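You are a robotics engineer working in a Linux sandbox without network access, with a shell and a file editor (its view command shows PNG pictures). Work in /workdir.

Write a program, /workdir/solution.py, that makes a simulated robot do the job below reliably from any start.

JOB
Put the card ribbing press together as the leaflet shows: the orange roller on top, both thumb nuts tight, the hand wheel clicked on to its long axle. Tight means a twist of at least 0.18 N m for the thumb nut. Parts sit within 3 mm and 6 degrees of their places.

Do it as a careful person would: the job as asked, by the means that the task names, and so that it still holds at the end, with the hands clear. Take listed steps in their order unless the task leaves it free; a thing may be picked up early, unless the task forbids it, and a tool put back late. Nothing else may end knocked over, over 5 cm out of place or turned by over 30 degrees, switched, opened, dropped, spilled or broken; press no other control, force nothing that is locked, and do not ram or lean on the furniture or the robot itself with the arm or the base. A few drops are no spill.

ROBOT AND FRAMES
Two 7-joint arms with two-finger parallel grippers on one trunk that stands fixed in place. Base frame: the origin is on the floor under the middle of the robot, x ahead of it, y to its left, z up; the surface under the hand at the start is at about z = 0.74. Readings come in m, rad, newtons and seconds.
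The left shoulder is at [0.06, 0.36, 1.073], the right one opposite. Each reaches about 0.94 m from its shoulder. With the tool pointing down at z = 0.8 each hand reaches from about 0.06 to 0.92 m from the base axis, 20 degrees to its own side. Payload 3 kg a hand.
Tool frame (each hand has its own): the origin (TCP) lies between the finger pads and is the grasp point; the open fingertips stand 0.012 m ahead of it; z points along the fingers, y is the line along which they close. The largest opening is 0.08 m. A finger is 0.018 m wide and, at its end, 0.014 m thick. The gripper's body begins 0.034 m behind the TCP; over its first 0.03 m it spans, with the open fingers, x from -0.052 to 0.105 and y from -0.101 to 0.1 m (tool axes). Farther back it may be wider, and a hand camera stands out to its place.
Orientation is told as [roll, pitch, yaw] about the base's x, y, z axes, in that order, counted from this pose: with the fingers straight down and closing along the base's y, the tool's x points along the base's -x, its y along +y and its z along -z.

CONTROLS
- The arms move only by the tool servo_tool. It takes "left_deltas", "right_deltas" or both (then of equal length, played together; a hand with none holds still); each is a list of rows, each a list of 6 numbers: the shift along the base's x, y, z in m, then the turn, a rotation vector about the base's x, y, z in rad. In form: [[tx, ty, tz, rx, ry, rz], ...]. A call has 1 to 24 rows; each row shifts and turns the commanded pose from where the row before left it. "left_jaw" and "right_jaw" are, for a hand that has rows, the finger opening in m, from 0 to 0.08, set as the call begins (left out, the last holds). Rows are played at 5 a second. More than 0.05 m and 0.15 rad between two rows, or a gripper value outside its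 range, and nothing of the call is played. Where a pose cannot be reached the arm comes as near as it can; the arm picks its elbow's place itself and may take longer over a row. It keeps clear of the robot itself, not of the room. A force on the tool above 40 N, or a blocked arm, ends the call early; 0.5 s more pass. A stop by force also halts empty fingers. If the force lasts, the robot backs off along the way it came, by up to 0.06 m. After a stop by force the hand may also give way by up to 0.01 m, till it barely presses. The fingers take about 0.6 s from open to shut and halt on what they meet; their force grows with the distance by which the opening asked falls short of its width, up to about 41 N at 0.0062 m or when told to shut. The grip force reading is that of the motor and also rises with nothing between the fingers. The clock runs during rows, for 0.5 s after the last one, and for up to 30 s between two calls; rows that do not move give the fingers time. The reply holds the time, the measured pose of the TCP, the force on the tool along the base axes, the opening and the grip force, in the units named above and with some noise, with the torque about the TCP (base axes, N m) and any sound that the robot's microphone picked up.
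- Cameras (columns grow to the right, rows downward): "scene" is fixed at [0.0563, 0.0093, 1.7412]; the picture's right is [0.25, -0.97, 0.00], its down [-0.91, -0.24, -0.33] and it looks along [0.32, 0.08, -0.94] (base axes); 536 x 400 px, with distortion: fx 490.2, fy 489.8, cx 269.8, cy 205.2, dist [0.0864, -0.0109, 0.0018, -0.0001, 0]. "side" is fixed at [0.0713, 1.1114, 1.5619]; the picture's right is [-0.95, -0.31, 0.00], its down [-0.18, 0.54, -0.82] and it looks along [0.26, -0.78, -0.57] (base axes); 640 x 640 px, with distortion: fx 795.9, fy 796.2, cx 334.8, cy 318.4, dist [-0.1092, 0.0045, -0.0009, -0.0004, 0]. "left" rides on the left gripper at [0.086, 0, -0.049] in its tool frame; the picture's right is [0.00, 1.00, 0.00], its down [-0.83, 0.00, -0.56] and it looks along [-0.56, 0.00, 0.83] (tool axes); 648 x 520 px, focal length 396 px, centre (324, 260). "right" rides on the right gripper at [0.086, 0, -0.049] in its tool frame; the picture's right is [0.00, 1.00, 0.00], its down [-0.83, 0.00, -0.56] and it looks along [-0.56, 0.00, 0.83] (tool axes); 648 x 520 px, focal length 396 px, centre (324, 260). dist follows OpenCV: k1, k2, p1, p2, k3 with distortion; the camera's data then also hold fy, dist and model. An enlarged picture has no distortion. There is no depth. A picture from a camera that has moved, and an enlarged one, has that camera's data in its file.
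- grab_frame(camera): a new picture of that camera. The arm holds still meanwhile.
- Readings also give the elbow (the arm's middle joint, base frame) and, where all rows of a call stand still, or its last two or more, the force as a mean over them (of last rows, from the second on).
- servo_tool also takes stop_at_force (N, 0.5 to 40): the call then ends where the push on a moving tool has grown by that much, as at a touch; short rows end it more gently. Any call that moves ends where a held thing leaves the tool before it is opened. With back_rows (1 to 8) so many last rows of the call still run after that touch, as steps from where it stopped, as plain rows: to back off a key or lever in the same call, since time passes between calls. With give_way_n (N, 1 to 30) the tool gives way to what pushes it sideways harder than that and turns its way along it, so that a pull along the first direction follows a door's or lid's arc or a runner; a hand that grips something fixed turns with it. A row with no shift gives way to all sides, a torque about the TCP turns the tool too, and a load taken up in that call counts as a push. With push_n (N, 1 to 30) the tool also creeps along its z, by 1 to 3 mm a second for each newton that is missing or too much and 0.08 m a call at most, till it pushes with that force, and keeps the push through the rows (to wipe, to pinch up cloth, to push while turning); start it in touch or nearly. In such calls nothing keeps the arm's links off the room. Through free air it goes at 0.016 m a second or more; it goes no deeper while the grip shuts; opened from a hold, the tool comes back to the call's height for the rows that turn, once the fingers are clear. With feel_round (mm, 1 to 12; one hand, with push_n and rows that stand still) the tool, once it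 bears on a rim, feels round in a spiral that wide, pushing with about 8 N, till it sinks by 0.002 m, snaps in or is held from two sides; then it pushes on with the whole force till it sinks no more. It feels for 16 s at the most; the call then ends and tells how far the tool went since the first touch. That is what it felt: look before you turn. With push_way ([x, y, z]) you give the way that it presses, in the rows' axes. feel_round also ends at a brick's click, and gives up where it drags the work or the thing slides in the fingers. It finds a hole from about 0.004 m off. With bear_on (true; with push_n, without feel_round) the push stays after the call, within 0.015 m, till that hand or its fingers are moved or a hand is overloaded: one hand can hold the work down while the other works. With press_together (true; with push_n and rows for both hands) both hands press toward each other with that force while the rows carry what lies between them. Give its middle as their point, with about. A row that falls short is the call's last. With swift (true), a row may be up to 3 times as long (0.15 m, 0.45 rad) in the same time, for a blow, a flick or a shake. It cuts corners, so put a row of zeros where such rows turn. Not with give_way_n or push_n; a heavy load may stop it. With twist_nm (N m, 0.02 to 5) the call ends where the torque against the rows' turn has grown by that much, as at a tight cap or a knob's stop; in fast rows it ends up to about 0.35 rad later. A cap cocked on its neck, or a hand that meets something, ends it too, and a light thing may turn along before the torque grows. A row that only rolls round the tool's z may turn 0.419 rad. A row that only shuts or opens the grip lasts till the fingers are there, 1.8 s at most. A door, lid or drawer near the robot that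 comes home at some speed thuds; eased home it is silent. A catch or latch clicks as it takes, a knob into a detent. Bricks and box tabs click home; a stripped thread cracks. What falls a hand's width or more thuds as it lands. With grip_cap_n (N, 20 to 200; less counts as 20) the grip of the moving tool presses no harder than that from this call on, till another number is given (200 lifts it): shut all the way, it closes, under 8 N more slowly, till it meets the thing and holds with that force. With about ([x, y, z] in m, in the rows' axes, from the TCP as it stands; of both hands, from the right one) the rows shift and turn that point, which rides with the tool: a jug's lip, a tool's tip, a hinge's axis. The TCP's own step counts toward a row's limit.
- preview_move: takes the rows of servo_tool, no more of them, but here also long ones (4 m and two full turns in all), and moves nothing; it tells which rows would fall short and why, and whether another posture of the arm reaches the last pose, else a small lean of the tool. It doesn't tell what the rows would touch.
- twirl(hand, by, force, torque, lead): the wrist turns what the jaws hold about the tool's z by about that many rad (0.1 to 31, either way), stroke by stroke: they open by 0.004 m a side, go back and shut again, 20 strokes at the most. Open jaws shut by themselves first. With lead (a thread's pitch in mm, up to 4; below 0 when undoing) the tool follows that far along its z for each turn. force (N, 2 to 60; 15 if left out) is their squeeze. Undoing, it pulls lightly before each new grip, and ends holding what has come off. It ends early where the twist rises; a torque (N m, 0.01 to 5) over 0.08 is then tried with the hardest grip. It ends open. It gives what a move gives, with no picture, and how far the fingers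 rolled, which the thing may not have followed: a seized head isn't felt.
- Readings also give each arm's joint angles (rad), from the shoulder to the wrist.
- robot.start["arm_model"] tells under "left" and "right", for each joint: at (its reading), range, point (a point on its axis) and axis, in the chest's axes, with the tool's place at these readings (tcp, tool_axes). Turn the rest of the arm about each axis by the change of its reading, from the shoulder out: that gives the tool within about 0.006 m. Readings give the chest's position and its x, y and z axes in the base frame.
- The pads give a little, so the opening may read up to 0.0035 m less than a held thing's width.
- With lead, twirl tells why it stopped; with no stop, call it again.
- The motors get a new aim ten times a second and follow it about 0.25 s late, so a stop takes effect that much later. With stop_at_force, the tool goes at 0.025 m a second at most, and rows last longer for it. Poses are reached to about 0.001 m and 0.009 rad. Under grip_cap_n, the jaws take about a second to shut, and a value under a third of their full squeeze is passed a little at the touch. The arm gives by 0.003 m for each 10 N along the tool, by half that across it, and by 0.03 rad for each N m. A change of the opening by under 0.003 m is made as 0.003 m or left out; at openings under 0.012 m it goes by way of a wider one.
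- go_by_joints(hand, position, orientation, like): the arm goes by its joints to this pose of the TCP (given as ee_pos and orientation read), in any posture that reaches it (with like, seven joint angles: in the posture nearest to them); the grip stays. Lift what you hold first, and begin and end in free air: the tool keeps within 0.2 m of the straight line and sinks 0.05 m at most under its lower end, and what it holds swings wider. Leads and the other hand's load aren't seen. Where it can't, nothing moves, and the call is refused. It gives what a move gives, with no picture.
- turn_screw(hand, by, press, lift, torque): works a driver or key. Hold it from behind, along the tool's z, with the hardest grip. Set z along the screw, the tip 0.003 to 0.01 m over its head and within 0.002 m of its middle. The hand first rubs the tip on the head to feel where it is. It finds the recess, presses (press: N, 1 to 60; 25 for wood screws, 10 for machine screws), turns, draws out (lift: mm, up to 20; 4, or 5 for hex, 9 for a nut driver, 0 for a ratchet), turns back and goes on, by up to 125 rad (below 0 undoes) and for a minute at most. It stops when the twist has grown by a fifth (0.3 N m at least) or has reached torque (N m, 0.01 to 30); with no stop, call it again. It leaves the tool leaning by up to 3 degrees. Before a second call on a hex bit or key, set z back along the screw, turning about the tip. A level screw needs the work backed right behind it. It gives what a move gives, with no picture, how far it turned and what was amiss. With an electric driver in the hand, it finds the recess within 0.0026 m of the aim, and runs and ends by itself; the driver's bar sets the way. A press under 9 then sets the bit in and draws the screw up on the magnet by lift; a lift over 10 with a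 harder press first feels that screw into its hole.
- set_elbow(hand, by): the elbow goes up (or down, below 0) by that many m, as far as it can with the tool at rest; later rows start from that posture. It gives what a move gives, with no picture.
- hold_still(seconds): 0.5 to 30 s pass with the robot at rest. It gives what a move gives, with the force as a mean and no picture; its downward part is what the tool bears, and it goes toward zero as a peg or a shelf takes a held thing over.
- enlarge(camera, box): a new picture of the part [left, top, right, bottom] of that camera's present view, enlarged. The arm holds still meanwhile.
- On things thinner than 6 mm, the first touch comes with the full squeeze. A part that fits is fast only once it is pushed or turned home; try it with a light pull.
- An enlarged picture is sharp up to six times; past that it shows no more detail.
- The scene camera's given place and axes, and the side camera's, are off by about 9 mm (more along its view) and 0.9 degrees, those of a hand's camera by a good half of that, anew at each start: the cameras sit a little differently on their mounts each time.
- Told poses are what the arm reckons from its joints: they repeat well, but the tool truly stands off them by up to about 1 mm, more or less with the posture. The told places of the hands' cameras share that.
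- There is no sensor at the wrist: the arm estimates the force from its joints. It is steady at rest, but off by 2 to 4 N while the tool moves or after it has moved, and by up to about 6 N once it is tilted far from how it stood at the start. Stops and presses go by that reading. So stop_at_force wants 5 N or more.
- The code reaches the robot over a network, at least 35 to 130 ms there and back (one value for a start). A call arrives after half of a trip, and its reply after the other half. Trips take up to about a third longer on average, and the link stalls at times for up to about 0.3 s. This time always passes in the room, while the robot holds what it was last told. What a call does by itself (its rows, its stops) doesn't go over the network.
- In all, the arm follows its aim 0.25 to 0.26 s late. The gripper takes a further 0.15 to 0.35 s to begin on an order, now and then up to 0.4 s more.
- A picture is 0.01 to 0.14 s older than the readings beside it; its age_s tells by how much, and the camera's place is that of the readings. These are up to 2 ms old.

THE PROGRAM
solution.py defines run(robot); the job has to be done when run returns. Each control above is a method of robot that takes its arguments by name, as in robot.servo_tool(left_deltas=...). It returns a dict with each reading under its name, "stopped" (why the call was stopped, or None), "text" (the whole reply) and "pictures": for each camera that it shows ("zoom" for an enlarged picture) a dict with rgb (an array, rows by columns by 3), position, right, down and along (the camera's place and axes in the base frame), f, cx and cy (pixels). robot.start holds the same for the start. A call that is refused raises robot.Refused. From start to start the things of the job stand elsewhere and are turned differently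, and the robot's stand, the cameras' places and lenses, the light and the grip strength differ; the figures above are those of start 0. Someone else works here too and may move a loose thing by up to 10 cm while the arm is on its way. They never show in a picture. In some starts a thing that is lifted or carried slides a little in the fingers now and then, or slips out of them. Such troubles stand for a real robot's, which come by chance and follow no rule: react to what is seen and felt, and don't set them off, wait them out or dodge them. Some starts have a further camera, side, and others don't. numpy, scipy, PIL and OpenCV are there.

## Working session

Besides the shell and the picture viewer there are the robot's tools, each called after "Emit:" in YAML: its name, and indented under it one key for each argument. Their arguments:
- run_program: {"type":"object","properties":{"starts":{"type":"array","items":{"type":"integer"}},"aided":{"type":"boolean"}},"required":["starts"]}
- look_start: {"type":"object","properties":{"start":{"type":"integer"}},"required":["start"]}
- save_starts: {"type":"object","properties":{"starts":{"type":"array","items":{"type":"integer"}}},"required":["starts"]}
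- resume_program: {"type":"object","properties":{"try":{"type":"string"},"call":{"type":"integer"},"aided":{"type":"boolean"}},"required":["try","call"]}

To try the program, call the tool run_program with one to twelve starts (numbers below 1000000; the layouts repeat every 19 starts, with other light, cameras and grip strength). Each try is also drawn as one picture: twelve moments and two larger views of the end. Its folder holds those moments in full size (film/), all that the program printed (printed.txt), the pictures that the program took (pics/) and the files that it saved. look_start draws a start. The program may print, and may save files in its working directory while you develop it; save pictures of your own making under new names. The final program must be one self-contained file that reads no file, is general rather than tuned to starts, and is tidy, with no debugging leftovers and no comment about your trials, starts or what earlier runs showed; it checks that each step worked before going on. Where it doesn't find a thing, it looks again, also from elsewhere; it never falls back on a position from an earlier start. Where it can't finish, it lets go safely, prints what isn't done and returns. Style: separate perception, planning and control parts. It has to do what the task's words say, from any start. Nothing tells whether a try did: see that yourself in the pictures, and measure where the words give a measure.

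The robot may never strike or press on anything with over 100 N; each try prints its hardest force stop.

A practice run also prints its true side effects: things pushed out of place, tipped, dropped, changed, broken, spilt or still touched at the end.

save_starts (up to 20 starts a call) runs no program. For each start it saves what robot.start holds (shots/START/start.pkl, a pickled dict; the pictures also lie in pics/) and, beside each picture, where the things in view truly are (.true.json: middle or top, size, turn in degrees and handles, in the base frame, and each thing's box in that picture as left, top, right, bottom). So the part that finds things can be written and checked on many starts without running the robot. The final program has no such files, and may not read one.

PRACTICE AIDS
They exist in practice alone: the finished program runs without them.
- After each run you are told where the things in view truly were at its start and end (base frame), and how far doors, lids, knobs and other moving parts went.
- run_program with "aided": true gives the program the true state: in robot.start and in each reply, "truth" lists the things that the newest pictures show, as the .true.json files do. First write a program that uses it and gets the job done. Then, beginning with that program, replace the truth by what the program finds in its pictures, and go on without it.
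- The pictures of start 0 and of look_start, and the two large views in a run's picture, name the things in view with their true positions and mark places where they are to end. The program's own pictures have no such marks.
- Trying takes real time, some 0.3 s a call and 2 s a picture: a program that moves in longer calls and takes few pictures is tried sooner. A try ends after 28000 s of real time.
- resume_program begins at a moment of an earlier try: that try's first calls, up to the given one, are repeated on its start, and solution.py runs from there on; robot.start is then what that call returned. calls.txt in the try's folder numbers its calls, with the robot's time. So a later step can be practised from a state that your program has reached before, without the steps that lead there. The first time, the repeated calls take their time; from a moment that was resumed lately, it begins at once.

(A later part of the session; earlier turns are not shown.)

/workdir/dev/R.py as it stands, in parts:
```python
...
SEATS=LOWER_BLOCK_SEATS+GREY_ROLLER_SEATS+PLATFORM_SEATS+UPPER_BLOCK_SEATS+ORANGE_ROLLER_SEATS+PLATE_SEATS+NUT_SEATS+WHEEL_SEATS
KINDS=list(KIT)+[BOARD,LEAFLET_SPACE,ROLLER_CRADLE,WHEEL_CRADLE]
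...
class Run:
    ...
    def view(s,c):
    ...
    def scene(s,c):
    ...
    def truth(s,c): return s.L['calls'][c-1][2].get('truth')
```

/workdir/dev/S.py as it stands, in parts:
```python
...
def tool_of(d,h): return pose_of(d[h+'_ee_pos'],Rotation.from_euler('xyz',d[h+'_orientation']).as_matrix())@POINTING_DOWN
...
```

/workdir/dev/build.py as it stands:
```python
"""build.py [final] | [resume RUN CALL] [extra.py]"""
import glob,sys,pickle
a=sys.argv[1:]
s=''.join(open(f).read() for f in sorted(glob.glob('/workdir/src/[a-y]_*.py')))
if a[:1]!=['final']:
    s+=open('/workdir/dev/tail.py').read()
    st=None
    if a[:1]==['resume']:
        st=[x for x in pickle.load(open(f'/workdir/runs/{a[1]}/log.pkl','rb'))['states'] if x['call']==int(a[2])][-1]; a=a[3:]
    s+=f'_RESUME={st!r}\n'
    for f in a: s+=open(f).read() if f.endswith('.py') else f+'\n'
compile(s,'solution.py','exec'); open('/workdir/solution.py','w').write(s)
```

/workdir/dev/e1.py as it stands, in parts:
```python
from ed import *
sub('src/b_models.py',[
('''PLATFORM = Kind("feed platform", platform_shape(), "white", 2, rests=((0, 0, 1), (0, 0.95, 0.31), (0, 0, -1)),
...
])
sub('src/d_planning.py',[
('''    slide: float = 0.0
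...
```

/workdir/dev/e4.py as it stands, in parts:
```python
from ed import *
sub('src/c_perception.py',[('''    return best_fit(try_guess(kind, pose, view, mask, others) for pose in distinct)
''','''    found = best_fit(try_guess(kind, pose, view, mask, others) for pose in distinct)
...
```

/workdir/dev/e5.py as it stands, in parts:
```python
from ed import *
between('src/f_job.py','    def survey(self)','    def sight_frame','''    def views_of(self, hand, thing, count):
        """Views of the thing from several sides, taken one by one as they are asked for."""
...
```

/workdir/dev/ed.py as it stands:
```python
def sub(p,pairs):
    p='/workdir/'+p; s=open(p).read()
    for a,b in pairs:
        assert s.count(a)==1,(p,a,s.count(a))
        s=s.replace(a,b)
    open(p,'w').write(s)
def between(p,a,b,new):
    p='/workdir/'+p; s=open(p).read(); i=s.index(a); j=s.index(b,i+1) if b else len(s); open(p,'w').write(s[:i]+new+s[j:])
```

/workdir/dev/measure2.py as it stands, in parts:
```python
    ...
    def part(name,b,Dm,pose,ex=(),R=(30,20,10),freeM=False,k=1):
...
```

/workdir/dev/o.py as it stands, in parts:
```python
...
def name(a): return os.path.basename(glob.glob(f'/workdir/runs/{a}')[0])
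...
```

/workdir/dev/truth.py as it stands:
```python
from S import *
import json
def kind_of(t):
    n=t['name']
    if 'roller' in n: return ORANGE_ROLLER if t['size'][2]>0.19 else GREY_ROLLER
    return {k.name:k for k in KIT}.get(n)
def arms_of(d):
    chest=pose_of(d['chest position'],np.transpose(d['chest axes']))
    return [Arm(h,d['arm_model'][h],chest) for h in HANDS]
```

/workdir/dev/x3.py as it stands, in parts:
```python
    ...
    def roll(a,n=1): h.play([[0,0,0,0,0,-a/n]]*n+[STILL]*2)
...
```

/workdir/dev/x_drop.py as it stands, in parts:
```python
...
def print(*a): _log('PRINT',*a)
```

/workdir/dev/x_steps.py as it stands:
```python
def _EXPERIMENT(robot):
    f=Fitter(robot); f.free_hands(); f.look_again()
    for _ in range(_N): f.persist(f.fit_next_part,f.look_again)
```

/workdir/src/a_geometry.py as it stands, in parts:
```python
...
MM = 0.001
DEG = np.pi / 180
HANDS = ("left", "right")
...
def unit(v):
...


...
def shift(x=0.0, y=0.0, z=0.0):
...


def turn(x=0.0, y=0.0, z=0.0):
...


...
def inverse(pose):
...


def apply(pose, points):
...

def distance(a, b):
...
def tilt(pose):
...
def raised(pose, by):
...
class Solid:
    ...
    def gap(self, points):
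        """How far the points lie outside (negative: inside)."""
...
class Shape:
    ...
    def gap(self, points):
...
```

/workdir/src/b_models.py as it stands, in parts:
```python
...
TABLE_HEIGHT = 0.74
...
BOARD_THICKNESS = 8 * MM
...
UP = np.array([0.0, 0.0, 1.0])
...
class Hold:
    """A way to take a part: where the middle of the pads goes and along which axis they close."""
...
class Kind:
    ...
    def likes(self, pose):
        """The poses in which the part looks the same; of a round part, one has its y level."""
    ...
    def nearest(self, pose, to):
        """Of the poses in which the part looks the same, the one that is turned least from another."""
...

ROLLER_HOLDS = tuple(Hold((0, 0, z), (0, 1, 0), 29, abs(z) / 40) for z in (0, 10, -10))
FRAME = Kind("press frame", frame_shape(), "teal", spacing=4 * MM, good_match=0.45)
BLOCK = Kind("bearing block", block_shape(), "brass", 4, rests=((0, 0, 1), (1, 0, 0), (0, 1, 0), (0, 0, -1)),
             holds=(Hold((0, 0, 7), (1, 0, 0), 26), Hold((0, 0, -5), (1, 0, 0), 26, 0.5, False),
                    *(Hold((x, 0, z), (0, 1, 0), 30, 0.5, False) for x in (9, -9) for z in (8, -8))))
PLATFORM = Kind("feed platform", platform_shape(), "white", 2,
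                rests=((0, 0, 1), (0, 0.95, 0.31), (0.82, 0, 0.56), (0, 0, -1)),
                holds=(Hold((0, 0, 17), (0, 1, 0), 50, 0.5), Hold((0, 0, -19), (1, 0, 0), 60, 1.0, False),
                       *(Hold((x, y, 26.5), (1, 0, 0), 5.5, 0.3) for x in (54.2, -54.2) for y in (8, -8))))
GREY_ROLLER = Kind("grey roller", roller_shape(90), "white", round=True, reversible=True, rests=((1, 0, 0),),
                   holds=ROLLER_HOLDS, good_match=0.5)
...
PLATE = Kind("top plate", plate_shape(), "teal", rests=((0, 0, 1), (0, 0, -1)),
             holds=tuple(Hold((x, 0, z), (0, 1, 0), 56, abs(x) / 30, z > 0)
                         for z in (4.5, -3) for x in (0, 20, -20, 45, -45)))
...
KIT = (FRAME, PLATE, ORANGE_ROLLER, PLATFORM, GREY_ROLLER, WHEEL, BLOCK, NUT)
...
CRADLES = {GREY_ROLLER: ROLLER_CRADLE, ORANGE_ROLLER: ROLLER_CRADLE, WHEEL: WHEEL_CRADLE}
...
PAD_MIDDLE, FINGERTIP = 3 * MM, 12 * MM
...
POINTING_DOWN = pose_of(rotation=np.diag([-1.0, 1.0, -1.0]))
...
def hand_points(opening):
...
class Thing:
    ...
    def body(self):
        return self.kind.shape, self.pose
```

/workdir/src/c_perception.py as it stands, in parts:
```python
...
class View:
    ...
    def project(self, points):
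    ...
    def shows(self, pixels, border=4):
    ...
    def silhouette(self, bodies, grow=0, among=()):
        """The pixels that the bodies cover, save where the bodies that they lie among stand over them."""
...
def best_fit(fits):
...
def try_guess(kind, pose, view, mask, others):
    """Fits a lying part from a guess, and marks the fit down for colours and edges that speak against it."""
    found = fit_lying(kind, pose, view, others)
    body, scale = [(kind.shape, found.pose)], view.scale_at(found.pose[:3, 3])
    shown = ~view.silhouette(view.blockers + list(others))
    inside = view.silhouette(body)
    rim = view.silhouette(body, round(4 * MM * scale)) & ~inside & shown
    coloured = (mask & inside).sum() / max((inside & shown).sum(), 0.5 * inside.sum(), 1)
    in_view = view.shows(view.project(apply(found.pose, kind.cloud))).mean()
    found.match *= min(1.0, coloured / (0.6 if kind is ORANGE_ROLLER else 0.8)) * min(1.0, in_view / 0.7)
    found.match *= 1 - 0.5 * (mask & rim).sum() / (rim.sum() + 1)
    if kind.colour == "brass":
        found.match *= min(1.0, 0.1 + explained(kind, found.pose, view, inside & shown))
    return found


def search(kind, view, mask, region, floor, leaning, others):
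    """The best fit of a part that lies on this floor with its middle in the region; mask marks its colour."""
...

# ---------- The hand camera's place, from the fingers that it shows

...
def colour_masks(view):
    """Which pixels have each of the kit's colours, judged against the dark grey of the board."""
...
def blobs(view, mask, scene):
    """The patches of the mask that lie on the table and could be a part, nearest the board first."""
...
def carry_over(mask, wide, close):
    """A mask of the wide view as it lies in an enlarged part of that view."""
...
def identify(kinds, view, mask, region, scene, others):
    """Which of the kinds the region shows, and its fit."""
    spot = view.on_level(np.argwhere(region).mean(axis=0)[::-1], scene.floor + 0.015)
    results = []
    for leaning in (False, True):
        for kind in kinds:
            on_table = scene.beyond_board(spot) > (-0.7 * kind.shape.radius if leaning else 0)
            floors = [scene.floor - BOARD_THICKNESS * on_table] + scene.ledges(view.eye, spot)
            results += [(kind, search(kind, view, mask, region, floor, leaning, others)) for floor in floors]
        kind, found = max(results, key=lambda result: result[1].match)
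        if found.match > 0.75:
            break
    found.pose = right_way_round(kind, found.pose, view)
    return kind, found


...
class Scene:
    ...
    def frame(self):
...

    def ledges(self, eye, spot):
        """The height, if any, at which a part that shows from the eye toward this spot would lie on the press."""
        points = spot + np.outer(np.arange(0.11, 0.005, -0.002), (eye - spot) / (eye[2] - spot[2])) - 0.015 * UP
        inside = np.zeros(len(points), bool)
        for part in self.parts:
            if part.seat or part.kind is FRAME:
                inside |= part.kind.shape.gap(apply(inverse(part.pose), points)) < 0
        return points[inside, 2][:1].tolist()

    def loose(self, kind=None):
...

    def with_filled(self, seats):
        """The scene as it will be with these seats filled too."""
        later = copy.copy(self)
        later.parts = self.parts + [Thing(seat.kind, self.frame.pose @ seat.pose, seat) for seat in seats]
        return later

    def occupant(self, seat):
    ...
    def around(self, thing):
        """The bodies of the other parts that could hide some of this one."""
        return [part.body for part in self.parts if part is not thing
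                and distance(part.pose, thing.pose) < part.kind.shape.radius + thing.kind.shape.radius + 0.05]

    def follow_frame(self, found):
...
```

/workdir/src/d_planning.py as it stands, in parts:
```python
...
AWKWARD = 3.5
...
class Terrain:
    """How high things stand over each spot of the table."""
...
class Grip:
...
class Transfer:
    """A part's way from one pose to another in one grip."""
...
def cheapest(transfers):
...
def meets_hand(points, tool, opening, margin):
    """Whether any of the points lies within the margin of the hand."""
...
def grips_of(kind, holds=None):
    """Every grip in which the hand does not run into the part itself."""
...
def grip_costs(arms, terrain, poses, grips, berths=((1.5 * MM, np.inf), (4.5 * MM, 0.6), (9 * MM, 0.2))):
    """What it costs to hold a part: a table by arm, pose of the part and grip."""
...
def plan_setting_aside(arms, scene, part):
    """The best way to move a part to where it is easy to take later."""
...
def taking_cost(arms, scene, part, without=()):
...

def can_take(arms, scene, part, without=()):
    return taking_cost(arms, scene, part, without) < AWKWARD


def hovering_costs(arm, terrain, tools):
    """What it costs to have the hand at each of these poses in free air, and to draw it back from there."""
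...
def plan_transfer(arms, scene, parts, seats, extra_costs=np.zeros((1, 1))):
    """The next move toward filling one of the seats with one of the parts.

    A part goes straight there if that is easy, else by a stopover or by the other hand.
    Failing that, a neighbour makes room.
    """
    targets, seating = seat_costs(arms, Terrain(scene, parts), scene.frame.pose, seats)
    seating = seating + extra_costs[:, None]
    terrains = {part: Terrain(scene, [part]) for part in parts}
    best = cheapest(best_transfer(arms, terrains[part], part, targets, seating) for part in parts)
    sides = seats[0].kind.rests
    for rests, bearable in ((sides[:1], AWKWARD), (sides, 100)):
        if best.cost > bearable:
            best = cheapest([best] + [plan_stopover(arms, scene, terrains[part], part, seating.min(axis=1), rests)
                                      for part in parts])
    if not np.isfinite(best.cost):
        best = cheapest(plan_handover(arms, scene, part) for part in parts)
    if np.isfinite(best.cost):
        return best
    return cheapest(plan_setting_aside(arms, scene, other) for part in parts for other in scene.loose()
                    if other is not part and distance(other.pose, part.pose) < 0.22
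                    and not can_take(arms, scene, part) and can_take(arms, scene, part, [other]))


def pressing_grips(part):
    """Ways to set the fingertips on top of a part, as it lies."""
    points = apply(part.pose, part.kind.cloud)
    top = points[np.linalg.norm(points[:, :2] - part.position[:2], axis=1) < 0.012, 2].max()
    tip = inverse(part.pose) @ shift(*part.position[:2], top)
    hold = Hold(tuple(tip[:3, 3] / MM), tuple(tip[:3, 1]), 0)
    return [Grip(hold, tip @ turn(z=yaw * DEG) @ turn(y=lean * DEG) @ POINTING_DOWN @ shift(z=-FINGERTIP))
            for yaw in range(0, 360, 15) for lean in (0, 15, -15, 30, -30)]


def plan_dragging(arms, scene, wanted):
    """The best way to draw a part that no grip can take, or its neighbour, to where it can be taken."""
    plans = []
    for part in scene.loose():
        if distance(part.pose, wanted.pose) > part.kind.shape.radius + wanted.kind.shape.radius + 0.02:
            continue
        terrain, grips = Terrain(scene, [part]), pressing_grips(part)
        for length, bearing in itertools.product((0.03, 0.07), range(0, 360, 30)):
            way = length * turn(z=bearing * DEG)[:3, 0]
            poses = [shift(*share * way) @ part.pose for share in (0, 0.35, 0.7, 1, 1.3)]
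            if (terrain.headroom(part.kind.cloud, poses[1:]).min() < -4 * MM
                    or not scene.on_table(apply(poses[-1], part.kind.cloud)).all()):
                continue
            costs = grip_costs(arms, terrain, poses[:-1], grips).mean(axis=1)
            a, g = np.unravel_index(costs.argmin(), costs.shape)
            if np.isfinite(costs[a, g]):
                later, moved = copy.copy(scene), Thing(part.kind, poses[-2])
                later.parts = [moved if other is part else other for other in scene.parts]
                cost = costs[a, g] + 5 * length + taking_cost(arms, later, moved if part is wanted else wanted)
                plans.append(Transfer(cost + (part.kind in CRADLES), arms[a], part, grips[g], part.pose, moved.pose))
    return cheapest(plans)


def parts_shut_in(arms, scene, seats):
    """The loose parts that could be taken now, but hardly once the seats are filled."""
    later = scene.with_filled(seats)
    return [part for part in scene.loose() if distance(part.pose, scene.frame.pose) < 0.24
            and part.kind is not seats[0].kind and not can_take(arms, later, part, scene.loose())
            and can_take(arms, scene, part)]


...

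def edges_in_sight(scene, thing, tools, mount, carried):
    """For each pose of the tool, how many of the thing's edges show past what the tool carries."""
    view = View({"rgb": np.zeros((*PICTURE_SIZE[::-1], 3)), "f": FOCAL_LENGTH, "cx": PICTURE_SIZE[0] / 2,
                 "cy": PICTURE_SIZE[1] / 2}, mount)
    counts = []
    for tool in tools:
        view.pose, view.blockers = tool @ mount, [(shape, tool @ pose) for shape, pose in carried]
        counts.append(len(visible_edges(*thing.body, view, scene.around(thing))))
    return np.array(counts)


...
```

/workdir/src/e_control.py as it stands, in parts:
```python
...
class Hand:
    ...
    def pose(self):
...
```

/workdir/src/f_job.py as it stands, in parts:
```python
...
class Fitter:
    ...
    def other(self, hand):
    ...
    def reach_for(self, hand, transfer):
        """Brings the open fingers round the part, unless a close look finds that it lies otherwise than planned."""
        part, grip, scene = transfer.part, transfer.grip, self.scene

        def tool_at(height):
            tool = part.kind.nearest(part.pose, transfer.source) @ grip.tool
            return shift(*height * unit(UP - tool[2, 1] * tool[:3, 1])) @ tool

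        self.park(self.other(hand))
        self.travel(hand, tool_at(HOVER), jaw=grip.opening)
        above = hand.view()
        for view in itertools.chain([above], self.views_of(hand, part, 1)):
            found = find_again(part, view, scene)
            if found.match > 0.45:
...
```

```bash
cd /workdir/dev; g(){ awk -F'[][ ]' -v a=$2 -v b=$3 '$2>=a && $2<=b' ../runs/021_start$1/dev.txt | grep -E "$4" | sed 's/ [0-9]*s\]/]/' | cut -c1-110; }; declare -f g > g.sh; g 100 126 149 "roller"; g 101 391 414 "roller|platf"; g 102 355 386 "roller|platf"; g 106 367 398 "roller|platf"; g 107 156 183 roller
```

```text
[126] DROP grey roller 18 21 [ -4.  41. 134.]
[135] identify grey roller m=0.70 at [611.  64. 755.] tilt 91 err [ 14.   -9.2 -26.5] t91/94 (5s)
[146] identify orange roller m=0.51 at [ 420. -171.  763.] tilt 89 err [-0.2 -0.7 -1.4] t89/90 
[391] DROP orange roller 38 51 [-83.  58. 125.]
[401] identify orange roller m=0.76 at [533. -15. 778.] tilt 77 err [0.7 3.3 2.4] t77/77 
[402] identify feed platform m=0.70 at [609.  86. 794.] tilt 42 err [ 2.8 -3.6 -9.7] t42/43 (4s)
[355] DROP orange roller 45 56 [-18.  10. 132.]
[364] identify orange roller m=0.71 at [719. -79. 814.] tilt 92 err [ 1.9 -5.6 -7.5] t92/90 
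[366] identify feed platform m=0.68 at [786. -98. 780.] tilt 7 err [  9.6 -12.8 -15.6] t7/9 
[374] plan_transfer feed platform 0.4 right hold [-54  -8  26] gc 0.3 tilt 7 0 slide 0  
[377] find_again platform m=0.54 n=248 d=7.5/38.9 err [ 14.  -15.2 -10. ] t43/9 
[377] plan_transfer feed platform 3.7 right hold [54  8 26] gc 0.3 tilt 9 45 slide 0 STOPOVER (5s)
[379] find_again platform m=0.58 n=242 d=12.3/19.1 err [ 13.7  -4.2 -15.3] t26/9 
[379] plan_transfer feed platform 3.1 right hold [54  8 26] gc 0.3 tilt 14 15 slide 0 STOPOVER (4s)
[381] find_again platform m=0.64 n=241 d=6.9/3.7 err [ 18.8  -7.7 -18.5] t28/9 
[381] plan_transfer feed platform 3.2 right hold [54  8 26] gc 0.3 tilt 9 30 slide 0 STOPOVER (4s)
[383] find_again platform m=0.62 n=204 d=3.3/1.7 err [ 15.9  -6.7 -17.2] t29/9 
[385] fit platform m=0.39 n=397 d=0.6/0.8 err [ 15.9  -6.1 -17.1] t29/9 
[386] PRINT Setback: the hand met something on its way to the feed platform
[367] DROP orange roller 23 28 [-11. -68. 111.]
[378] identify feed platform m=0.77 at [511. -29. 775.] tilt 104 err [-0.2 -0.5 -4.9] t104/105 
[391] identify orange roller m=0.71 at [ 561. -201.  762.] tilt 90 err [ 0.4 -0.8 -0.2] t90/90 
[392] plan_transfer feed platform 3.4 right hold [-54   8  26] gc 0.3 tilt 44 60 slide 0  
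[395] find_again platform m=0.83 n=392 d=4.0/0.9 err [ 0.4  0.9 -1.2] t105/105 
[397] fit platform m=0.76 n=651 d=0.5/0.8 err [ 0.3  0.6 -0.7] t104/105 
[398] PRINT Setback: the hand met something on its way to the feed platform
[156] DROP grey roller 27 36 [ 26. 101.  74.]
[168] identify grey roller m=0.58 at [ 498. -218.  764.] tilt 90 err [0.6 0.5 1.6] t90/90 
[179] identify orange roller m=0.50 at [ 469. -301.  764.] tilt 89 err [-1.2 -0.6  0.1] t89/90 
```

```bash
cd /workdir/dev && python o.py 021_start100 135 021_start101 402 021_start102 364 021_start106 395 397 021_start107 168
```

```text
(no output)
```

View /workdir/view/m.png

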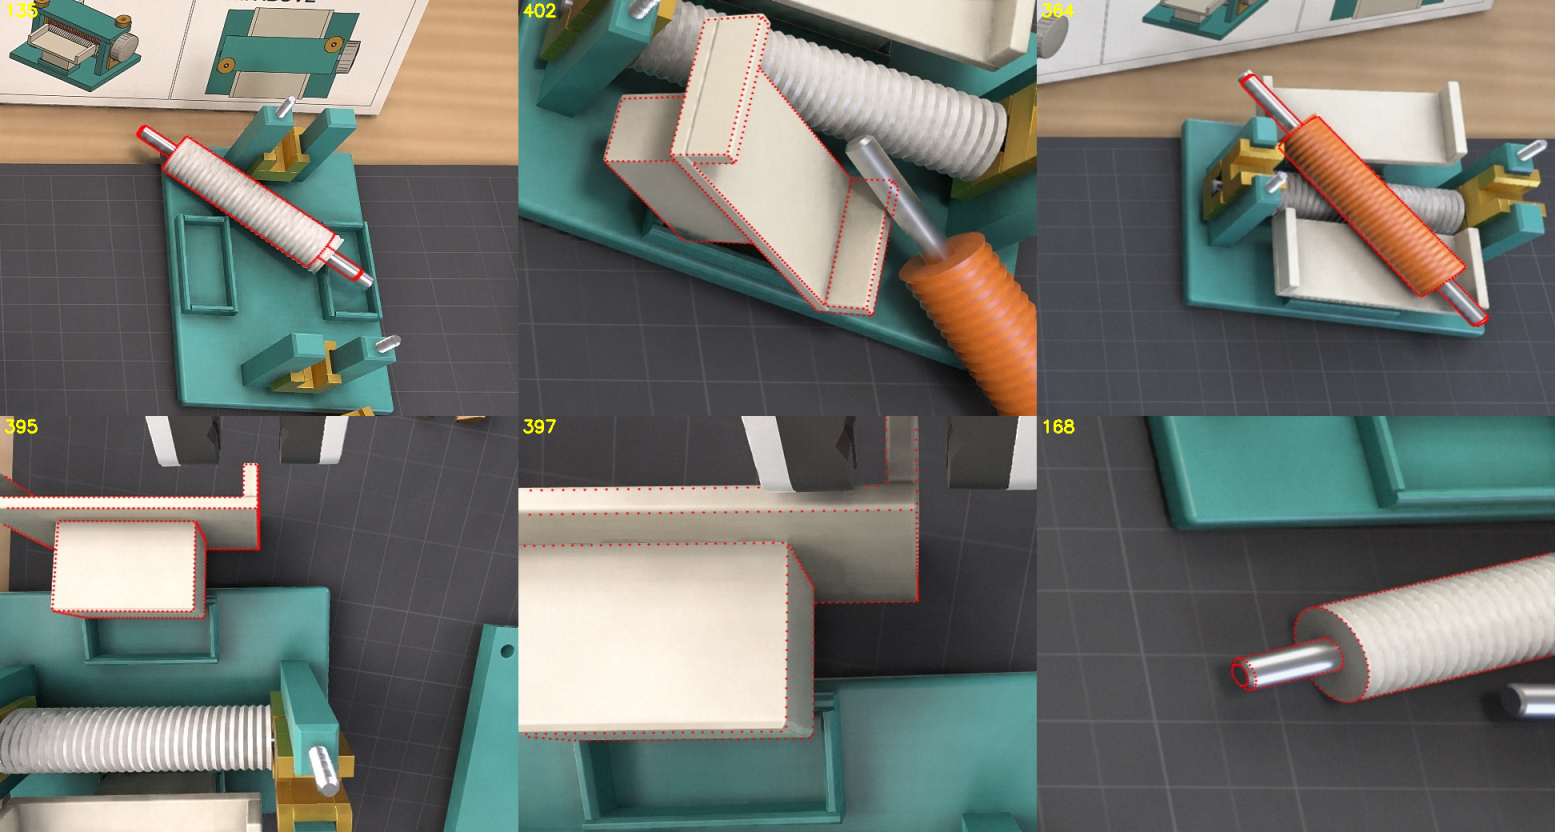

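```bash
cd /workdir/dev && . ./g.sh; g 106 398 527 "feel|plan_tr" | head -6; g 104 76 106 "block" ; g 107 20 39 "again|plan_"; g 105 783 816 "again|plan_|wheel m=0.[5-9]"; python - <<'E'
from R import *
r=Run('021_start106'); sc=r.scene(398); p=sc.loose(PLATFORM)[0]; c=r.L['calls'][397]; h=[k for k in HANDS if k+'_deltas' in c[1]][0]; t=tool_of(c[2],h)
print(c[2]['stopped'][:120],c[2][h+'_wrist_force'],c[2][h+'_ft_torque'],c[2][h+'_opening'],c[2][h+'_joint angles']); print(inverse(p.pose)@t*[1,1,1,1000])
P=apply(t,hand_points(round(c[2][h+'_opening'],3)))
for q in [p,sc.frame]+sc.built_in:
    g=q.kind.shape.gap(apply(inverse(q.pose),P))
    if g.min()<0.008: print(q.kind.name,g.min()*1000,hand_points(round(c[2][h+'_opening'],3))[g.argmin()]*1000)
print('lowest',P[:,2].min(),hand_points(round(c[2][h+'_opening'],3))[P[:,2].argmin()]*1000)
E
```

```text
[398] feel reach_for short 25.8 F [ 2.2 -0.6  0.2] 
[419] plan_transfer feed platform 3.4 right hold [54 -8 26] gc 0.3 tilt 44 60 slide 0  
[425] feel reach_for short 25.3 F [ 2.2 -0.3  0.3] 
[445] plan_transfer feed platform 3.4 right hold [-54   8  26] gc 0.3 tilt 44 60 slide 0  
[451] feel reach_for short 25.9 F [2.3 0.3 0.1] 
[466] plan_transfer feed platform 3.4 right hold [-54   8  26] gc 0.3 tilt 59 45 slide 0  
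[76] DROP bearing block 4 23 [260.  56.  61.]
[91] identify bearing block m=0.82 at [480. 497. 763.] tilt 1 err [-0.4  0.2 -0.4] t1/0 
[92] identify bearing block m=0.85 at [485. 403. 762.] tilt 1 err [ 0.3  0.1 -0.9] t1/0 
[93] identify bearing block m=0.84 at [354. 377. 763.] tilt 0 err [-0.4 -0.6  0.3] t0/0 
[97] plan_transfer bearing block 1.6 left hold [0 0 7] gc 0.0 tilt 15 14 slide 26  
[100] find_again block m=0.82 n=341 d=1.1/1.0 err [ 0.4 -0.4 -0. ] t1/0 
[102] plan_transfer bearing block 1.6 left hold [0 0 7] gc 0.0 tilt 14 14 slide 26  
[104] find_again block m=0.00 n=341 d=1.0/0.3 err [-54.3  41.7   0. ] t1/0 
[106] find_again block m=0.00 n=366 d=2.2/8.1 err [-53.2  41.    0. ] t4/0 
[106] PRINT Setback: the bearing block is not where it was
[34] plan_transfer bearing block 1.2 left hold [0 0 7] gc 0.0 tilt 1 0 slide 26  
[37] find_again block m=0.00 n=316 d=0.6/1.0 err [17.2 54.7 -0.8] t1/0 
[39] find_again block m=0.00 n=371 d=0.9/1.7 err [20.4 63.6 -0.9] t1/0 
[792] identify hand wheel m=0.89 at [471.   3. 769.] tilt 18 err [-0.6  1.8  2.8] t18/18 
[792] plan_transfer hand wheel 9.0 left hold [0 0 0] gc 0.9 tilt 48 30 slide 0 STOPOVER (7s)
[796] find_again wheel m=0.93 n=159 d=3.1/0.5 err [ 0.6 -0.1  0.6] t19/18 
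[798] fit wheel m=0.93 n=305 d=0.1/0.6 err [ 0.7 -0.1  0.7] t18/18 
[802] find_in_hand wheel m=0.83 n=130 d=0.4/0.2 err [ 0.6 -0.6  0.8] t18/18 
[810] plan_transfer hand wheel 2.5 right hold [0 0 0] gc 0.0 tilt 33 15 slide 0  
[814] find_again wheel m=0.19 n=175 d=12.7/73.4 err [ 14.3 -23.   16.2] t104/180 
[816] find_again wheel m=0.13 n=179 d=13.8/62.1 err [ 22.7 -12.3  15.2] t94/180 
stopped in row 3 (right hand): the force on the tool changed by as much as was asked; the commanded pose now lies on the [2.2, -0.6, 0.2] [-0.03, 0.3, 0.28] 0.0159 [-1.698, -0.679, 2.159, 2.361, 1.754, 1.208, 0.602]
[[   0.      1.      0.    -53.93]
 [   0.51    0.     -0.86   35.49]
 [  -0.86    0.     -0.51   21.24]
 [   0.      0.      0.   1000.  ]]
feed platform 0.5713128886587828 [ 0.86 18.36 12.2 ]
lowest 0.7960024082578221 [-6.  22.5 12.2]
```

```bash
cd /workdir/dev && grep -n -A8 "def gap" ../src/a_geometry.py; cat > e6.py <<'E'
from ed import *
sub('src/c_perception.py',[
('''    """Fits a lying part from a guess, and marks the fit down for colours and edges that speak against it."""''',
'''    """Fits a lying part from a guess, and marks the fit down for colours, edges and neighbours that speak against it."""'''),
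('''    in_view = view.shows(view.project(apply(found.pose, kind.cloud))).mean()
''','''    points = apply(found.pose, kind.cloud[::len(kind.cloud) // 200 + 1])
    in_view = view.shows(view.project(points)).mean()
    sunk_in = sum(np.mean(shape.gap(apply(inverse(at), points)) < -2.5 * MM) for shape, at in others)
'''),
('''    found.match *= 1 - 0.5 * (mask & rim).sum() / (rim.sum() + 1)
''','''    found.match *= (1 - 0.5 * (mask & rim).sum() / (rim.sum() + 1)) / (1 + 6 * sunk_in)
'''),
('''            results += [(kind, search(kind, view, mask, region, floor, leaning, others)) for floor in floors]
''','''            found = best_fit(search(kind, view, mask, region, floor, leaning, others) for floor in floors)
            if found.match > 0.15 and scene.by_the_frame(found.pose):
                found = search_depth(kind, found, view, mask, others)
            results.append((kind, found))
'''),
('''# ---------- The hand camera's place''','''def search_depth(kind, found, view, mask, others):
    """The best fit along the line of sight, for a part that may be propped up to any height."""
    ray = view.eye - found.pose[:3, 3]
    guesses = [shift(*share * ray) @ found.pose for share in np.arange(-0.06, 0.13, 0.02)]
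    return best_fit([found] + [try_guess(kind, guess, view, mask, others) for guess in guesses
                               if apply(guess, kind.shape.corners)[:, 2].min() > TABLE_HEIGHT + BOARD_THICKNESS / 2])


# ---------- The hand camera's place'''),
('''    def ledges(self''','''    def by_the_frame(self, pose):
        return self.frame is not None and np.all(np.abs((inverse(self.frame.pose) @ pose)[:2, 3]) < FRAME.shape.high[:2] + 0.02)

    def ledges(self'''),
('''    def with_filled(''','''    def lying_on(self, part):
        """The loose parts that would be lifted with this one."""
        lifted = np.vstack([apply(raised(part.pose, by * MM), part.kind.cloud) for by in (7, 14, 21)])
        return [other for other in self.loose() if other is not part and self.near(part, other, 0)
                and other.kind.shape.gap(apply(inverse(other.pose), lifted)).min() < -2 * MM]

    def with_filled('''),
('''        return [part.body for part in self.parts if part is not thing
                and distance(part.pose, thing.pose) < part.kind.shape.radius + thing.kind.shape.radius + 0.05]
''','''        return [part.body for part in self.parts if part.is_near(thing, 0.05)]
'''),
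('''if other is not part and self.near(part, other, 0)
''','''if other.is_near(part, 0)
'''),
])
sub('src/b_models.py',[('''        return self.kind.shape, self.pose
''','''        return self.kind.shape, self.pose

    def is_near(self, other, gap):
        """Whether it could come within this gap of another thing, were they turned toward each other."""
        return other is not self and distance(self.pose, other.pose) < self.kind.shape.radius + other.kind.shape.radius + gap
'''),
('''29, abs(z) / 40) for z in (0, 10, -10))''','''29, (z / 20) ** 2, abs(z) < 20) for z in (0, 10, -10, 30, -30))''')])
sub('src/d_planning.py',[
('''    return [Grip(hold, tip @ turn(z=yaw * DEG) @ turn(y=lean * DEG) @ POINTING_DOWN @ shift(z=-FINGERTIP))
            for yaw in range(0, 360, 15) for lean in (0, 15, -15, 30, -30)]
''','''    tools = [tip @ turn(z=yaw * DEG) @ turn(y=lean * DEG) @ POINTING_DOWN @ shift(z=-FINGERTIP)
             for yaw in range(0, 360, 15) for lean in (0, 15, -15, 30, -30)]
    return [Grip(hold, tool) for tool in tools if not part.kind.round or abs(tool[2, 1]) < 0.3]
'''),
('''    """Ways to set the fingertips on top of a part, as it lies."""''','''    """Ways to set the fingertips on top of a part as it lies; they straddle one that could roll."""'''),
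('''    for part in scene.loose():
        if distance(part.pose, wanted.pose) > part.kind.shape.radius + wanted.kind.shape.radius + 0.02:
            continue
''','''    for part in [wanted] + [part for part in scene.loose() if part.is_near(wanted, 0.02)]:
'''),
('''product((0.03, 0.07), range''','''product((0.02, 0.04, 0.07), range'''),
('''                cost = costs[a, g] + 5 * length + taking_cost(arms, later, moved if part is wanted else wanted)
                plans.append(Transfer(cost + (part.kind in CRADLES), arms[a], part, grips[g], part.pose, moved.pose))
''','''                if part is wanted:  # if no drag frees it, one that leads away from the frame is a beginning
                    then = min(taking_cost(arms, later, moved), 30 - 100 * distance(moved.pose, scene.frame.pose))
                else:
                    then = taking_cost(arms, later, wanted)
                plans.append(Transfer(costs[a, g] + 5 * length + part.kind.round + then, arms[a], part, grips[g],
                                      part.pose, moved.pose))
'''),
('''30 - 100 * distance(moved.pose, scene.frame.pose))''','''20 + 1 / distance(moved.pose, scene.frame.pose))'''),
('''    A part goes straight there if that is easy, else by a stopover or by the other hand.
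    Failing that, a neighbour makes room.
    """
''','''    What lies on a part is set aside first. A part goes straight to its seat if that is easy, else by a stopover
    or by the other hand. Failing that, a neighbour makes room.
    """
    best = cheapest(plan_setting_aside(arms, scene, other) for part in parts for other in scene.lying_on(part))
    if np.isfinite(best.cost):
        return best
'''),
('''    return cheapest(plan_setting_aside(arms, scene, other) for part in parts for other in scene.loose()
                    if other is not part and distance(other.pose, part.pose) < 0.22
                    and not can_take(arms, scene, part) and can_take(arms, scene, part, [other]))
''','''    return cheapest(plan_setting_aside(arms, scene, other) for part in parts for other in scene.loose()
                    if other.is_near(part, 0.12)
                    and taking_cost(arms, scene, part, [other]) < taking_cost(arms, scene, part) - 1)
'''),
('''            and part.kind is not seats[0].kind and not can_take(arms, later, part, scene.loose())
            and can_take(arms, scene, part)]
''','''            and part.kind is not seats[0].kind
            and taking_cost(arms, later, part, scene.loose()) > max(AWKWARD, taking_cost(arms, scene, part) + 0.5)]
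'''),
('''

def can_take(arms, scene, part, without=()):
    return taking_cost(arms, scene, part, without) < AWKWARD
''',''),
('''def edges_in_sight(''','''def plan_way_in(kind, source, grip):
    """The direction from which the open fingers come to a part: from above, unless the part itself is in the way."""
    tool, points = source @ grip.tool, apply(source, kind.cloud)
    for share in (0, 0.3, 0.6, 1):
        way = unit((1 - share) * unit(UP - tool[2, 1] * tool[:3, 1]) - share * tool[:3, 2])
        if not any(meets_hand(points, shift(*back * MM * way) @ tool, grip.opening, back * MM / 20) for back in range(5, 45, 5)):
            break
    return way


def edges_in_sight('''),
])
sub('src/f_job.py',[('''        part, grip, scene = transfer.part, transfer.grip, self.scene

        def tool_at(height):
            tool = part.kind.nearest(part.pose, transfer.source) @ grip.tool
            return shift(*height * unit(UP - tool[2, 1] * tool[:3, 1])) @ tool
''','''        part, grip, scene = transfer.part, transfer.grip, self.scene
        way = plan_way_in(part.kind, transfer.source, grip)

        def tool_at(height):
            return shift(*height * way) @ part.kind.nearest(part.pose, transfer.source) @ grip.tool
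''')])
E
python e6.py; cat > t_case.py <<'E'
"""t_case.py RUN closecall plancall kind : identify again offline, then plan"""
from R import *
def case(name,cs,pc,want):
    r=Run(name); sc=r.scene(pc); new=[]
    for c,nm in cs:
        kind=[k for k in KIT if nm in k.name][0]; close=r.view(c); w=max(k for k in r.V if k<c and r.V[k]['hand']==r.V[c]['hand'] and r.L['calls'][k-1][0]=='grab_frame'); wide=r.view(w)
        old=min(sc.loose(kind),key=lambda p:np.linalg.norm(close.project(p.position)-close.size/2)); sc.parts.remove(old)
        known=[p for p in sc.parts if p.seat or p.kind is FRAME or p in new]; bodies=[p.body for p in known]
        mask=colour_masks(wide)[kind.colour]&~wide.silhouette([p.body for p in known if p.kind.colour==kind.colour],2,among=bodies)
        patch=max((b[1] for b in blobs(wide,mask,sc)),key=lambda m:(m&wide.silhouette([old.body])).sum()); region=cv2.morphologyEx(np.uint8(patch),cv2.MORPH_CLOSE,np.ones((15,15),np.uint8))
        t0=time.time(); k,f=identify([kind],close,carry_over(mask,wide,close),carry_over(region,wide,close),sc,[b for b in bodies if close.silhouette([b]).any()])
        mid=apply(f.pose,(kind.shape.low+kind.shape.high)/2); T=min([t for t in r.truth(c) if t['name'].split()[-1]==kind.name.split()[-1]],key=lambda t:np.linalg.norm(mid-t['centre']))
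        print(name[-3:],nm,round(f.match,2),(mid-T['centre'])*1000,round(tilt(f.pose)/DEG),T['tilt'],round(time.time()-t0),'s'); new.append(Thing(kind,f.pose)); sc.parts.append(new[-1])
    kind=[k for k in KIT if want in k.name][0]; seats=[s for s in SEATS if s.kind is kind and not sc.occupant(s)][:2]
    t0=time.time(); t=plan_transfer(r.arms,sc,sc.loose(kind),seats); how='seat' if t.seat else 'aside'
    if not np.isfinite(t.cost): t=cheapest(plan_dragging(r.arms,sc,p) for p in sc.loose(kind)); how='drag'
    print('   ->',round(t.cost,1),how,t.part and (t.part.kind.name,np.round(t.grip.hold.point),(t.target-t.source)[:2,3]*1000),round(time.time()-t0),'s')
    return r,sc
if __name__=='__main__':
    case('021_start100',[(135,'grey')],149,'grey'); case('021_start101',[(401,'orange'),(402,'platf')],414,'platf'); case('021_start102',[(364,'orange'),(366,'platf')],374,'platf')
    case('021_start106',[(378,'platf')],392,'platf'); case('021_start107',[(168,'grey')],183,'grey')
E
python t_case.py
```

```text
140:    def gap(self, points):
141-        """How far the points lie outside (negative: inside)."""
142-        return (points @ self.planes[:, :3].T + self.planes[:, 3]).max(axis=1)
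143-
144-    def hides(self, points, eye, margin):
145-        """Which points the solid, grown by the margin, hides from the eye."""
146-        rays = eye - points
147-        along = np.clip(np.sum((self.middle - points) * rays, axis=1) / np.sum(rays * rays, axis=1), 0, 1)
148-        near = np.linalg.norm(points + along[:, None] * rays - self.middle, axis=1) < self.radius + 2 * margin
--
201:    def gap(self, points):
202-        return np.min([solid.gap(points) for solid in self.solids], axis=0)
203-
204-    def hides(self, points, eye, margin):
205-        hidden = np.zeros(len(points), bool)
206-        for solid in self.solids:
207-            hidden |= solid.hides(points, eye, margin)
208-        return hidden
209-
100 grey 0.75 [-1.29  0.53 -0.35] 86 94 2 s
   -> 5.1 drag ('grey roller', array([13.,  7.,  1.]), array([ 0., 20.])) 19 s
101 orange 0.76 [0.72 3.28 2.43] 77 77 2 s
101 platf 0.74 [ 0.89 -0.07 -2.92] 42 43 3 s
   -> 2.2 aside ('orange roller', array([0, 0, 0]), array([  67.35, -105.12])) 4 s
102 orange 0.75 [-0.8  0.7  1. ] 90 90 1 s
102 platf 0.83 [0.03 0.3  0.71] 9 9 2 s
   -> 2.2 aside ('orange roller', array([0, 0, 0]), array([-161.77,  222.39])) 5 s
106 platf 0.77 [-0.16 -0.54 -4.86] 104 105 1 s
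   -> 3.4 seat ('feed platform', array([54., -8., 26.]), array([-6.45, 39.29])) 1 s
107 grey 0.59 [0.6 0.5 1.6] 90 90 1 s
   -> 30.7 drag ('grey roller', array([13.,  6.,  0.]), array([ 0., 40.])) 19 s
```

```bash
cd /workdir && cat > dev/g.sh <<'E'
g(){ awk -F'[][ ]' -v a=$2 -v b=$3 '$2>=a && $2<=b' /workdir/runs/$1/dev.txt | grep -E "$4" | sed 's/ [0-9]*s\]/]/; s/PRINT //; s/Setback: //; s/plan_transfer/plan/' | cut -c1-120; }
E
python dev/build.py resume 021_start107 183 dev/x_steps.py '_N=1'
```

```text
(no output)
```

Emit:
resume_program:
  try: "021_start107"
  call: 183
  aided: true

```text
start 107: the program ran to its end; ended at 528 s after 121 calls; force stops 0; side effects: none; picture: runs/022_start107/film.png
truly, at the start (base frame, m): press frame middle [0.595, -0.219, 0.802], turned -89.0 degrees; bearing block middle [0.343, 0.102, 0.759], turned 88.0 degrees; bearing block middle [0.594, 0.192, 0.763], turned 70.0 degrees; bearing block middle [0.52, 0.335, 0.763], turned 27.0 degrees; bearing block middle [0.673, 0.305, 0.763], turned -124.0 degrees; ribbed roller middle [0.473, 0.24, 0.765], turned 4.0 degrees; ribbed roller middle [0.47, -0.309, 0.765], turned 9.0 degrees; feed platform middle [0.602, 0.122, 0.777], turned -9.0 degrees; feed platform middle [0.745, -0.38, 0.761], turned 111.0 degrees; top plate middle [0.42, -0.015, 0.756], turned 60.0 degrees; thumb nut middle [0.382, 0.148, 0.755], turned -15.0 degrees; thumb nut middle [0.379, -0.228, 0.755], turned 27.0 degrees; hand wheel middle [0.554, -0.361, 0.776], turned -92.0 degrees; black project board middle [0.526, -0.031, 0.751], turned -90.0 degrees; ribbing press leaflet middle [0.818, -0.063, 0.873], turned -89.0 degrees; folded teal t-shirt middle [0.696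, -0.632, 0.771], turned -89.0 degrees
truly, at the end (base frame, m): press frame middle [0.595, -0.219, 0.802], turned -89.0 degrees; bearing block middle [0.594, -0.144, 0.787], turned 91.0 degrees; bearing block middle [0.594, 0.192, 0.763], turned 70.0 degrees; bearing block middle [0.52, 0.335, 0.763], turned 27.0 degrees; bearing block middle [0.597, -0.294, 0.787], turned 92.0 degrees; ribbed roller middle [0.595, -0.22, 0.792], turned 1.0 degrees; ribbed roller middle [0.47, -0.309, 0.764], turned 0.0 degrees; feed platform middle [0.602, 0.122, 0.777], turned -9.0 degrees; feed platform middle [0.745, -0.38, 0.761], turned 111.0 degrees; top plate middle [0.42, -0.015, 0.756], turned 60.0 degrees; thumb nut middle [0.382, 0.148, 0.755], turned -15.0 degrees; thumb nut middle [0.379, -0.228, 0.755], turned 27.0 degrees; hand wheel middle [0.554, -0.361, 0.776], turned -131.0 degrees; black project board middle [0.526, -0.031, 0.751], turned -90.0 degrees; ribbing press leaflet middle [0.818, -0.063, 0.873], turned -89.0 degrees; folded teal t-shirt middle [0.696, -0.632, 0.771], turned -89.0 degrees
Setback: there is no way to take the part
Setback: there is no way to take the part
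```

```bash
cd /workdir && . dev/g.sh; g '022*' 0 999 "plan_[td]|PRINT|again|Error|grey roller m=0.[5-9]|feel drag|in_seat" | head -24; python dev/build.py resume 021_start100 149 dev/x_steps.py '_N=1'
```

```text
[9] identify grey roller m=0.54 at [ 498. -218.  763.] tilt 89 err [0.8 0.9 1.4] t89/90 
[32] plan NONE (13s)
[32] plan_dragging grey roller 30.7 left hold [14  4  0] gc 0.0 tilt 15 15 slide 0 STOPOVER DRAG [ 0. 40.] (9s)
[35] feel drag_free short 6.0 F [-0.2  0.3  0.6] 
[36] feel drag_free short 2.1 F [-0.8 -0.4  2.9] 
[37] there is no way to take the part
[47] identify grey roller m=0.70 at [ 497. -181.  764.] tilt 90 err [ 1.4 -0.3  2.1] t90/90 
[62] plan NONE (11s)
[62] plan_dragging grey roller 3.8 left hold [14  1  0] gc 0.0 tilt 15 15 slide 0 STOPOVER DRAG [-10.    17.32] 
[65] feel drag_free short 5.2 F [-0.2 -1.6  0.7] 
[66] feel drag_free short 2.1 F [-2.1 -2.7  3.4] 
[67] there is no way to take the part
[77] identify grey roller m=0.68 at [ 487. -166.  764.] tilt 90 err [0.4 0.3 2.3] t90/90 
[91] plan grey roller 5.2 right hold [  0   0 -30] gc 2.2 tilt 15 15 slide 0 STOPOVER (7s)
[94] find_again roller m=0.62 n=256 d=0.8/0.6 err [0.4 0.4 1.5] t90/90 
[105] plan grey roller 0.5 right hold [ 0  0 10] gc 0.2 tilt 15 15 slide 0  
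[107] find_again roller m=0.74 n=316 d=0.2/0.2 err [-0.5 -0.3  1.6] t90/90 
[121] find_in_seat roller m=0.79 n=295 d=0.8/0.3 err [0.4 0.3 0.7] t90/90 
```

Emit:
resume_program:
  try: "021_start100"
  call: 149
  aided: true

```text
start 100: the program ran to its end; ended at 648 s after 171 calls; force stops 0; side effects: none; picture: runs/023_start100/film.png
truly, at the start (base frame, m): press frame middle [0.556, 0.056, 0.802], turned -2.0 degrees; bearing block middle [0.394, 0.25, 0.763], turned 170.0 degrees; bearing block middle [0.571, 0.543, 0.76], turned -13.0 degrees; bearing block middle [0.442, 0.234, 0.763], turned 136.0 degrees; bearing block middle [0.275, 0.159, 0.753], turned 161.0 degrees; ribbed roller middle [0.42, 0.37, 0.765], turned 1.0 degrees; ribbed roller middle [0.42, -0.179, 0.765], turned 6.0 degrees; feed platform middle [0.345, 0.367, 0.777], turned -115.0 degrees; feed platform middle [0.519, -0.153, 0.777], turned -167.0 degrees; top plate middle [0.389, 0.052, 0.756], turned 86.0 degrees; thumb nut middle [0.502, 0.472, 0.755], turned -90.0 degrees; thumb nut middle [0.312, -0.103, 0.755], turned 179.0 degrees; hand wheel middle [0.505, -0.23, 0.776], turned -92.0 degrees; ribbing press leaflet middle [0.792, 0.155, 0.873], turned -92.0 degrees; black project board middle [0.475, 0.1, 0.751], turned -90.0 degrees
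truly, at the end (base frame, m): press frame middle [0.556, 0.056, 0.802], turned -2.0 degrees; bearing block middle [0.482, 0.06, 0.787], turned 178.0 degrees; bearing block middle [0.632, 0.053, 0.787], turned -2.0 degrees; bearing block middle [0.441, 0.025, 0.763], turned -73.0 degrees; bearing block middle [0.275, 0.159, 0.753], turned 161.0 degrees; ribbed roller middle [0.603, 0.078, 0.779], turned 140.0 degrees; ribbed roller middle [0.42, -0.179, 0.765], turned 9.0 degrees; feed platform middle [0.345, 0.367, 0.777], turned -115.0 degrees; feed platform middle [0.519, -0.153, 0.777], turned -167.0 degrees; top plate middle [0.389, 0.052, 0.756], turned 86.0 degrees; thumb nut middle [0.502, 0.472, 0.755], turned -90.0 degrees; thumb nut middle [0.312, -0.103, 0.755], turned 179.0 degrees; hand wheel middle [0.505, -0.23, 0.776], turned -105.0 degrees
Setback: the hand met something on its way to the grey roller
Setback: there is no way to take the part
Setback: there is no way to take the part
Setback: there is no way to take the part
Setback: there is no way to take the part
Setback: there is no way to take the part
Setback: there is no way to take the part
 File "solution.py", line 2349, in fit_next_part
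    action(seats)
    ~~~~~~^^^^^^^
  File "solution.py", line 2186, in build_in
    hand, transfer = self.bring(seats)
                     ~~~~~~~~~~^^^^^^^
  File "solution.py", line 2139, in bring
    hand, transfer = self.take(planner)
                     ~~~~~~~~~^^^^^^^^^
  File "solution.py", line 2058, in take
    hand, transfer = self.reach(planner)
                     ~~~~~~~~~~^^^^^^^^^
  File "solution.py", line 2051, in reach
    raise ShutIn("there is no way to take the part")
<run_path>.ShutIn: there is no way to take the part
```

```bash
cd /workdir && . dev/g.sh; g '023*' 0 999 "plan_[td]|PRINT|again|Error|grey roller m=0.[5-9]|feel drag|in_seat" | head -24
```

```text
[8] identify grey roller m=0.71 at [593.  75. 785.] tilt 97 err [-3.6  2.4  3.9] t97/94 (8s)
[22] plan grey roller 3.3 right hold [ 0  0 10] gc 1.1 tilt 17 15 slide 0  
[26] find_again roller m=0.64 n=299 d=5.1/2.5 err [-0.4 -0.4  1. ] t85/94 
[29] the hand met something on its way to the grey roller
[39] identify grey roller m=0.74 at [596.  73. 780.] tilt 86 err [-0.8  0.  -1.3] t86/94 (7s)
[53] plan NONE (18s)
[53] plan_dragging grey roller 5.4 left hold [13  7  1] gc 0.0 tilt 15 15 slide 0 STOPOVER DRAG [ 0. 20.] 
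[56] feel drag_free short 8.1 F [-1.1 -1.9  1.1] 
[57] feel drag_free short 0.9 F [-1.8 -2.1 -0.6] 
[58] there is no way to take the part
[68] identify grey roller m=0.79 at [601.  79. 779.] tilt 92 err [-1.6  0.9  0. ] t92/92 
[82] plan NONE (16s)
[82] plan_dragging NONE 
[82] there is no way to take the part
[91] identify grey roller m=0.76 at [601.  79. 779.] tilt 88 err [-1.9  0.6 -0.4] t88/92 (3s)
[105] plan NONE (14s)
[105] plan_dragging NONE 
[105] there is no way to take the part
[113] identify grey roller m=0.79 at [601.  78. 779.] tilt 88 err [-1.6  0.2 -0.5] t88/92 
[127] plan NONE (17s)
[127] plan_dragging NONE 
[127] there is no way to take the part
[135] identify grey roller m=0.78 at [602.  78. 779.] tilt 88 err [-1.5  0.2 -0.2] t88/92 
[149] plan NONE (16s)
```

```bash
cd /workdir/dev; . ./g.sh; g '022*' 95 104 "in_hand|feel"; g '023*' 26 29 "feel|fit"; cat > x5.py <<'E'
from R import *
r=Run('017_start61')
for kind in (GREY_ROLLER,PLATE,BLOCK):
    F=[r.L['calls'][s['call']][2][HANDS[k]+'_wrist_force'][2] for s in r.L['states'] for k,h in enumerate(s['hands']) if h[1] and KINDS[h[1][0]] is kind and r.L['calls'][s['call']][0]=='servo_tool']; print(kind.name,F[:6])
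r=Run('023_start100'); sc=r.scene(28); p=sc.loose(GREY_ROLLER)[0]; c=r.L['calls'][28]; h='right'; t=tool_of(c[2],h); print(c[2][h+'_ft_torque'])
H=hand_points(round(c[2][h+'_opening'],3)); P=apply(t,H)
for q in [p,sc.frame]+sc.built_in:
    g=q.kind.shape.gap(apply(inverse(q.pose),P))
    if g.min()<0.008: print(q.kind.name,g.min()*1000,H[g.argmin()]*1000, apply(inverse(q.pose),P[g.argmin()])*1000)
sc=r.scene(82); p=sc.loose(GREY_ROLLER)[0]; T=Terrain(sc,[p])
for z,w in ((30,29),(-30,29),(48,29),(78,9.6)):
    G=grips_of(GREY_ROLLER,(Hold((0,0,z),(0,1,0),w),)); print(z,grip_costs(r.arms,T,p.kind.likes(p.pose),G).min())
E
python x5.py
```

```text
[97] feel reach_for short 0.8 F [ 0.7 -0.2 -0.6] 
[100] find_in_hand roller m=0.56 n=131 d=0.5/1.0 err [0.5 0.2 0.8] t89/90 
[102] find_in_hand roller m=0.59 n=129 d=0.2/0.2 err [-0.4 -0.5  1.5] t90/90 
[103] feel put_down short 2.2 F [-0.3 -1.8  4.2] 
[28] fit roller m=0.78 n=611 d=0.4/0.1 err [-0.3 -0.3  0.7] t86/94 
[29] feel reach_for short 3.3 F [-0.6 -2.2  0.1] 
grey roller [-1.8, -0.4, -0.2, -0.7, -0.2, 0.9]
top plate [-3.8, -3.2, -3.3, -2.1, -2.3, -0.8]
bearing block [-1.5, -1.9, -0.8, -1.4, -0.2, 0.5]
[0.29, -0.32, 0.2]
grey roller 4.9566245291961275 [ -6.  -19.5  12.2] [  3.76 -19.01   3.77]
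press frame 1.5718487926450544 [ 3.6 34.  12.2] [ 7.05 28.52 23.67]
bearing block 0.06580460448503238 [ -3.6  -34.    10.92] [-13.07  -7.01   4.74]
30 inf
-30 inf
48 0.49005703835458553
78 0.38698104722303517
```

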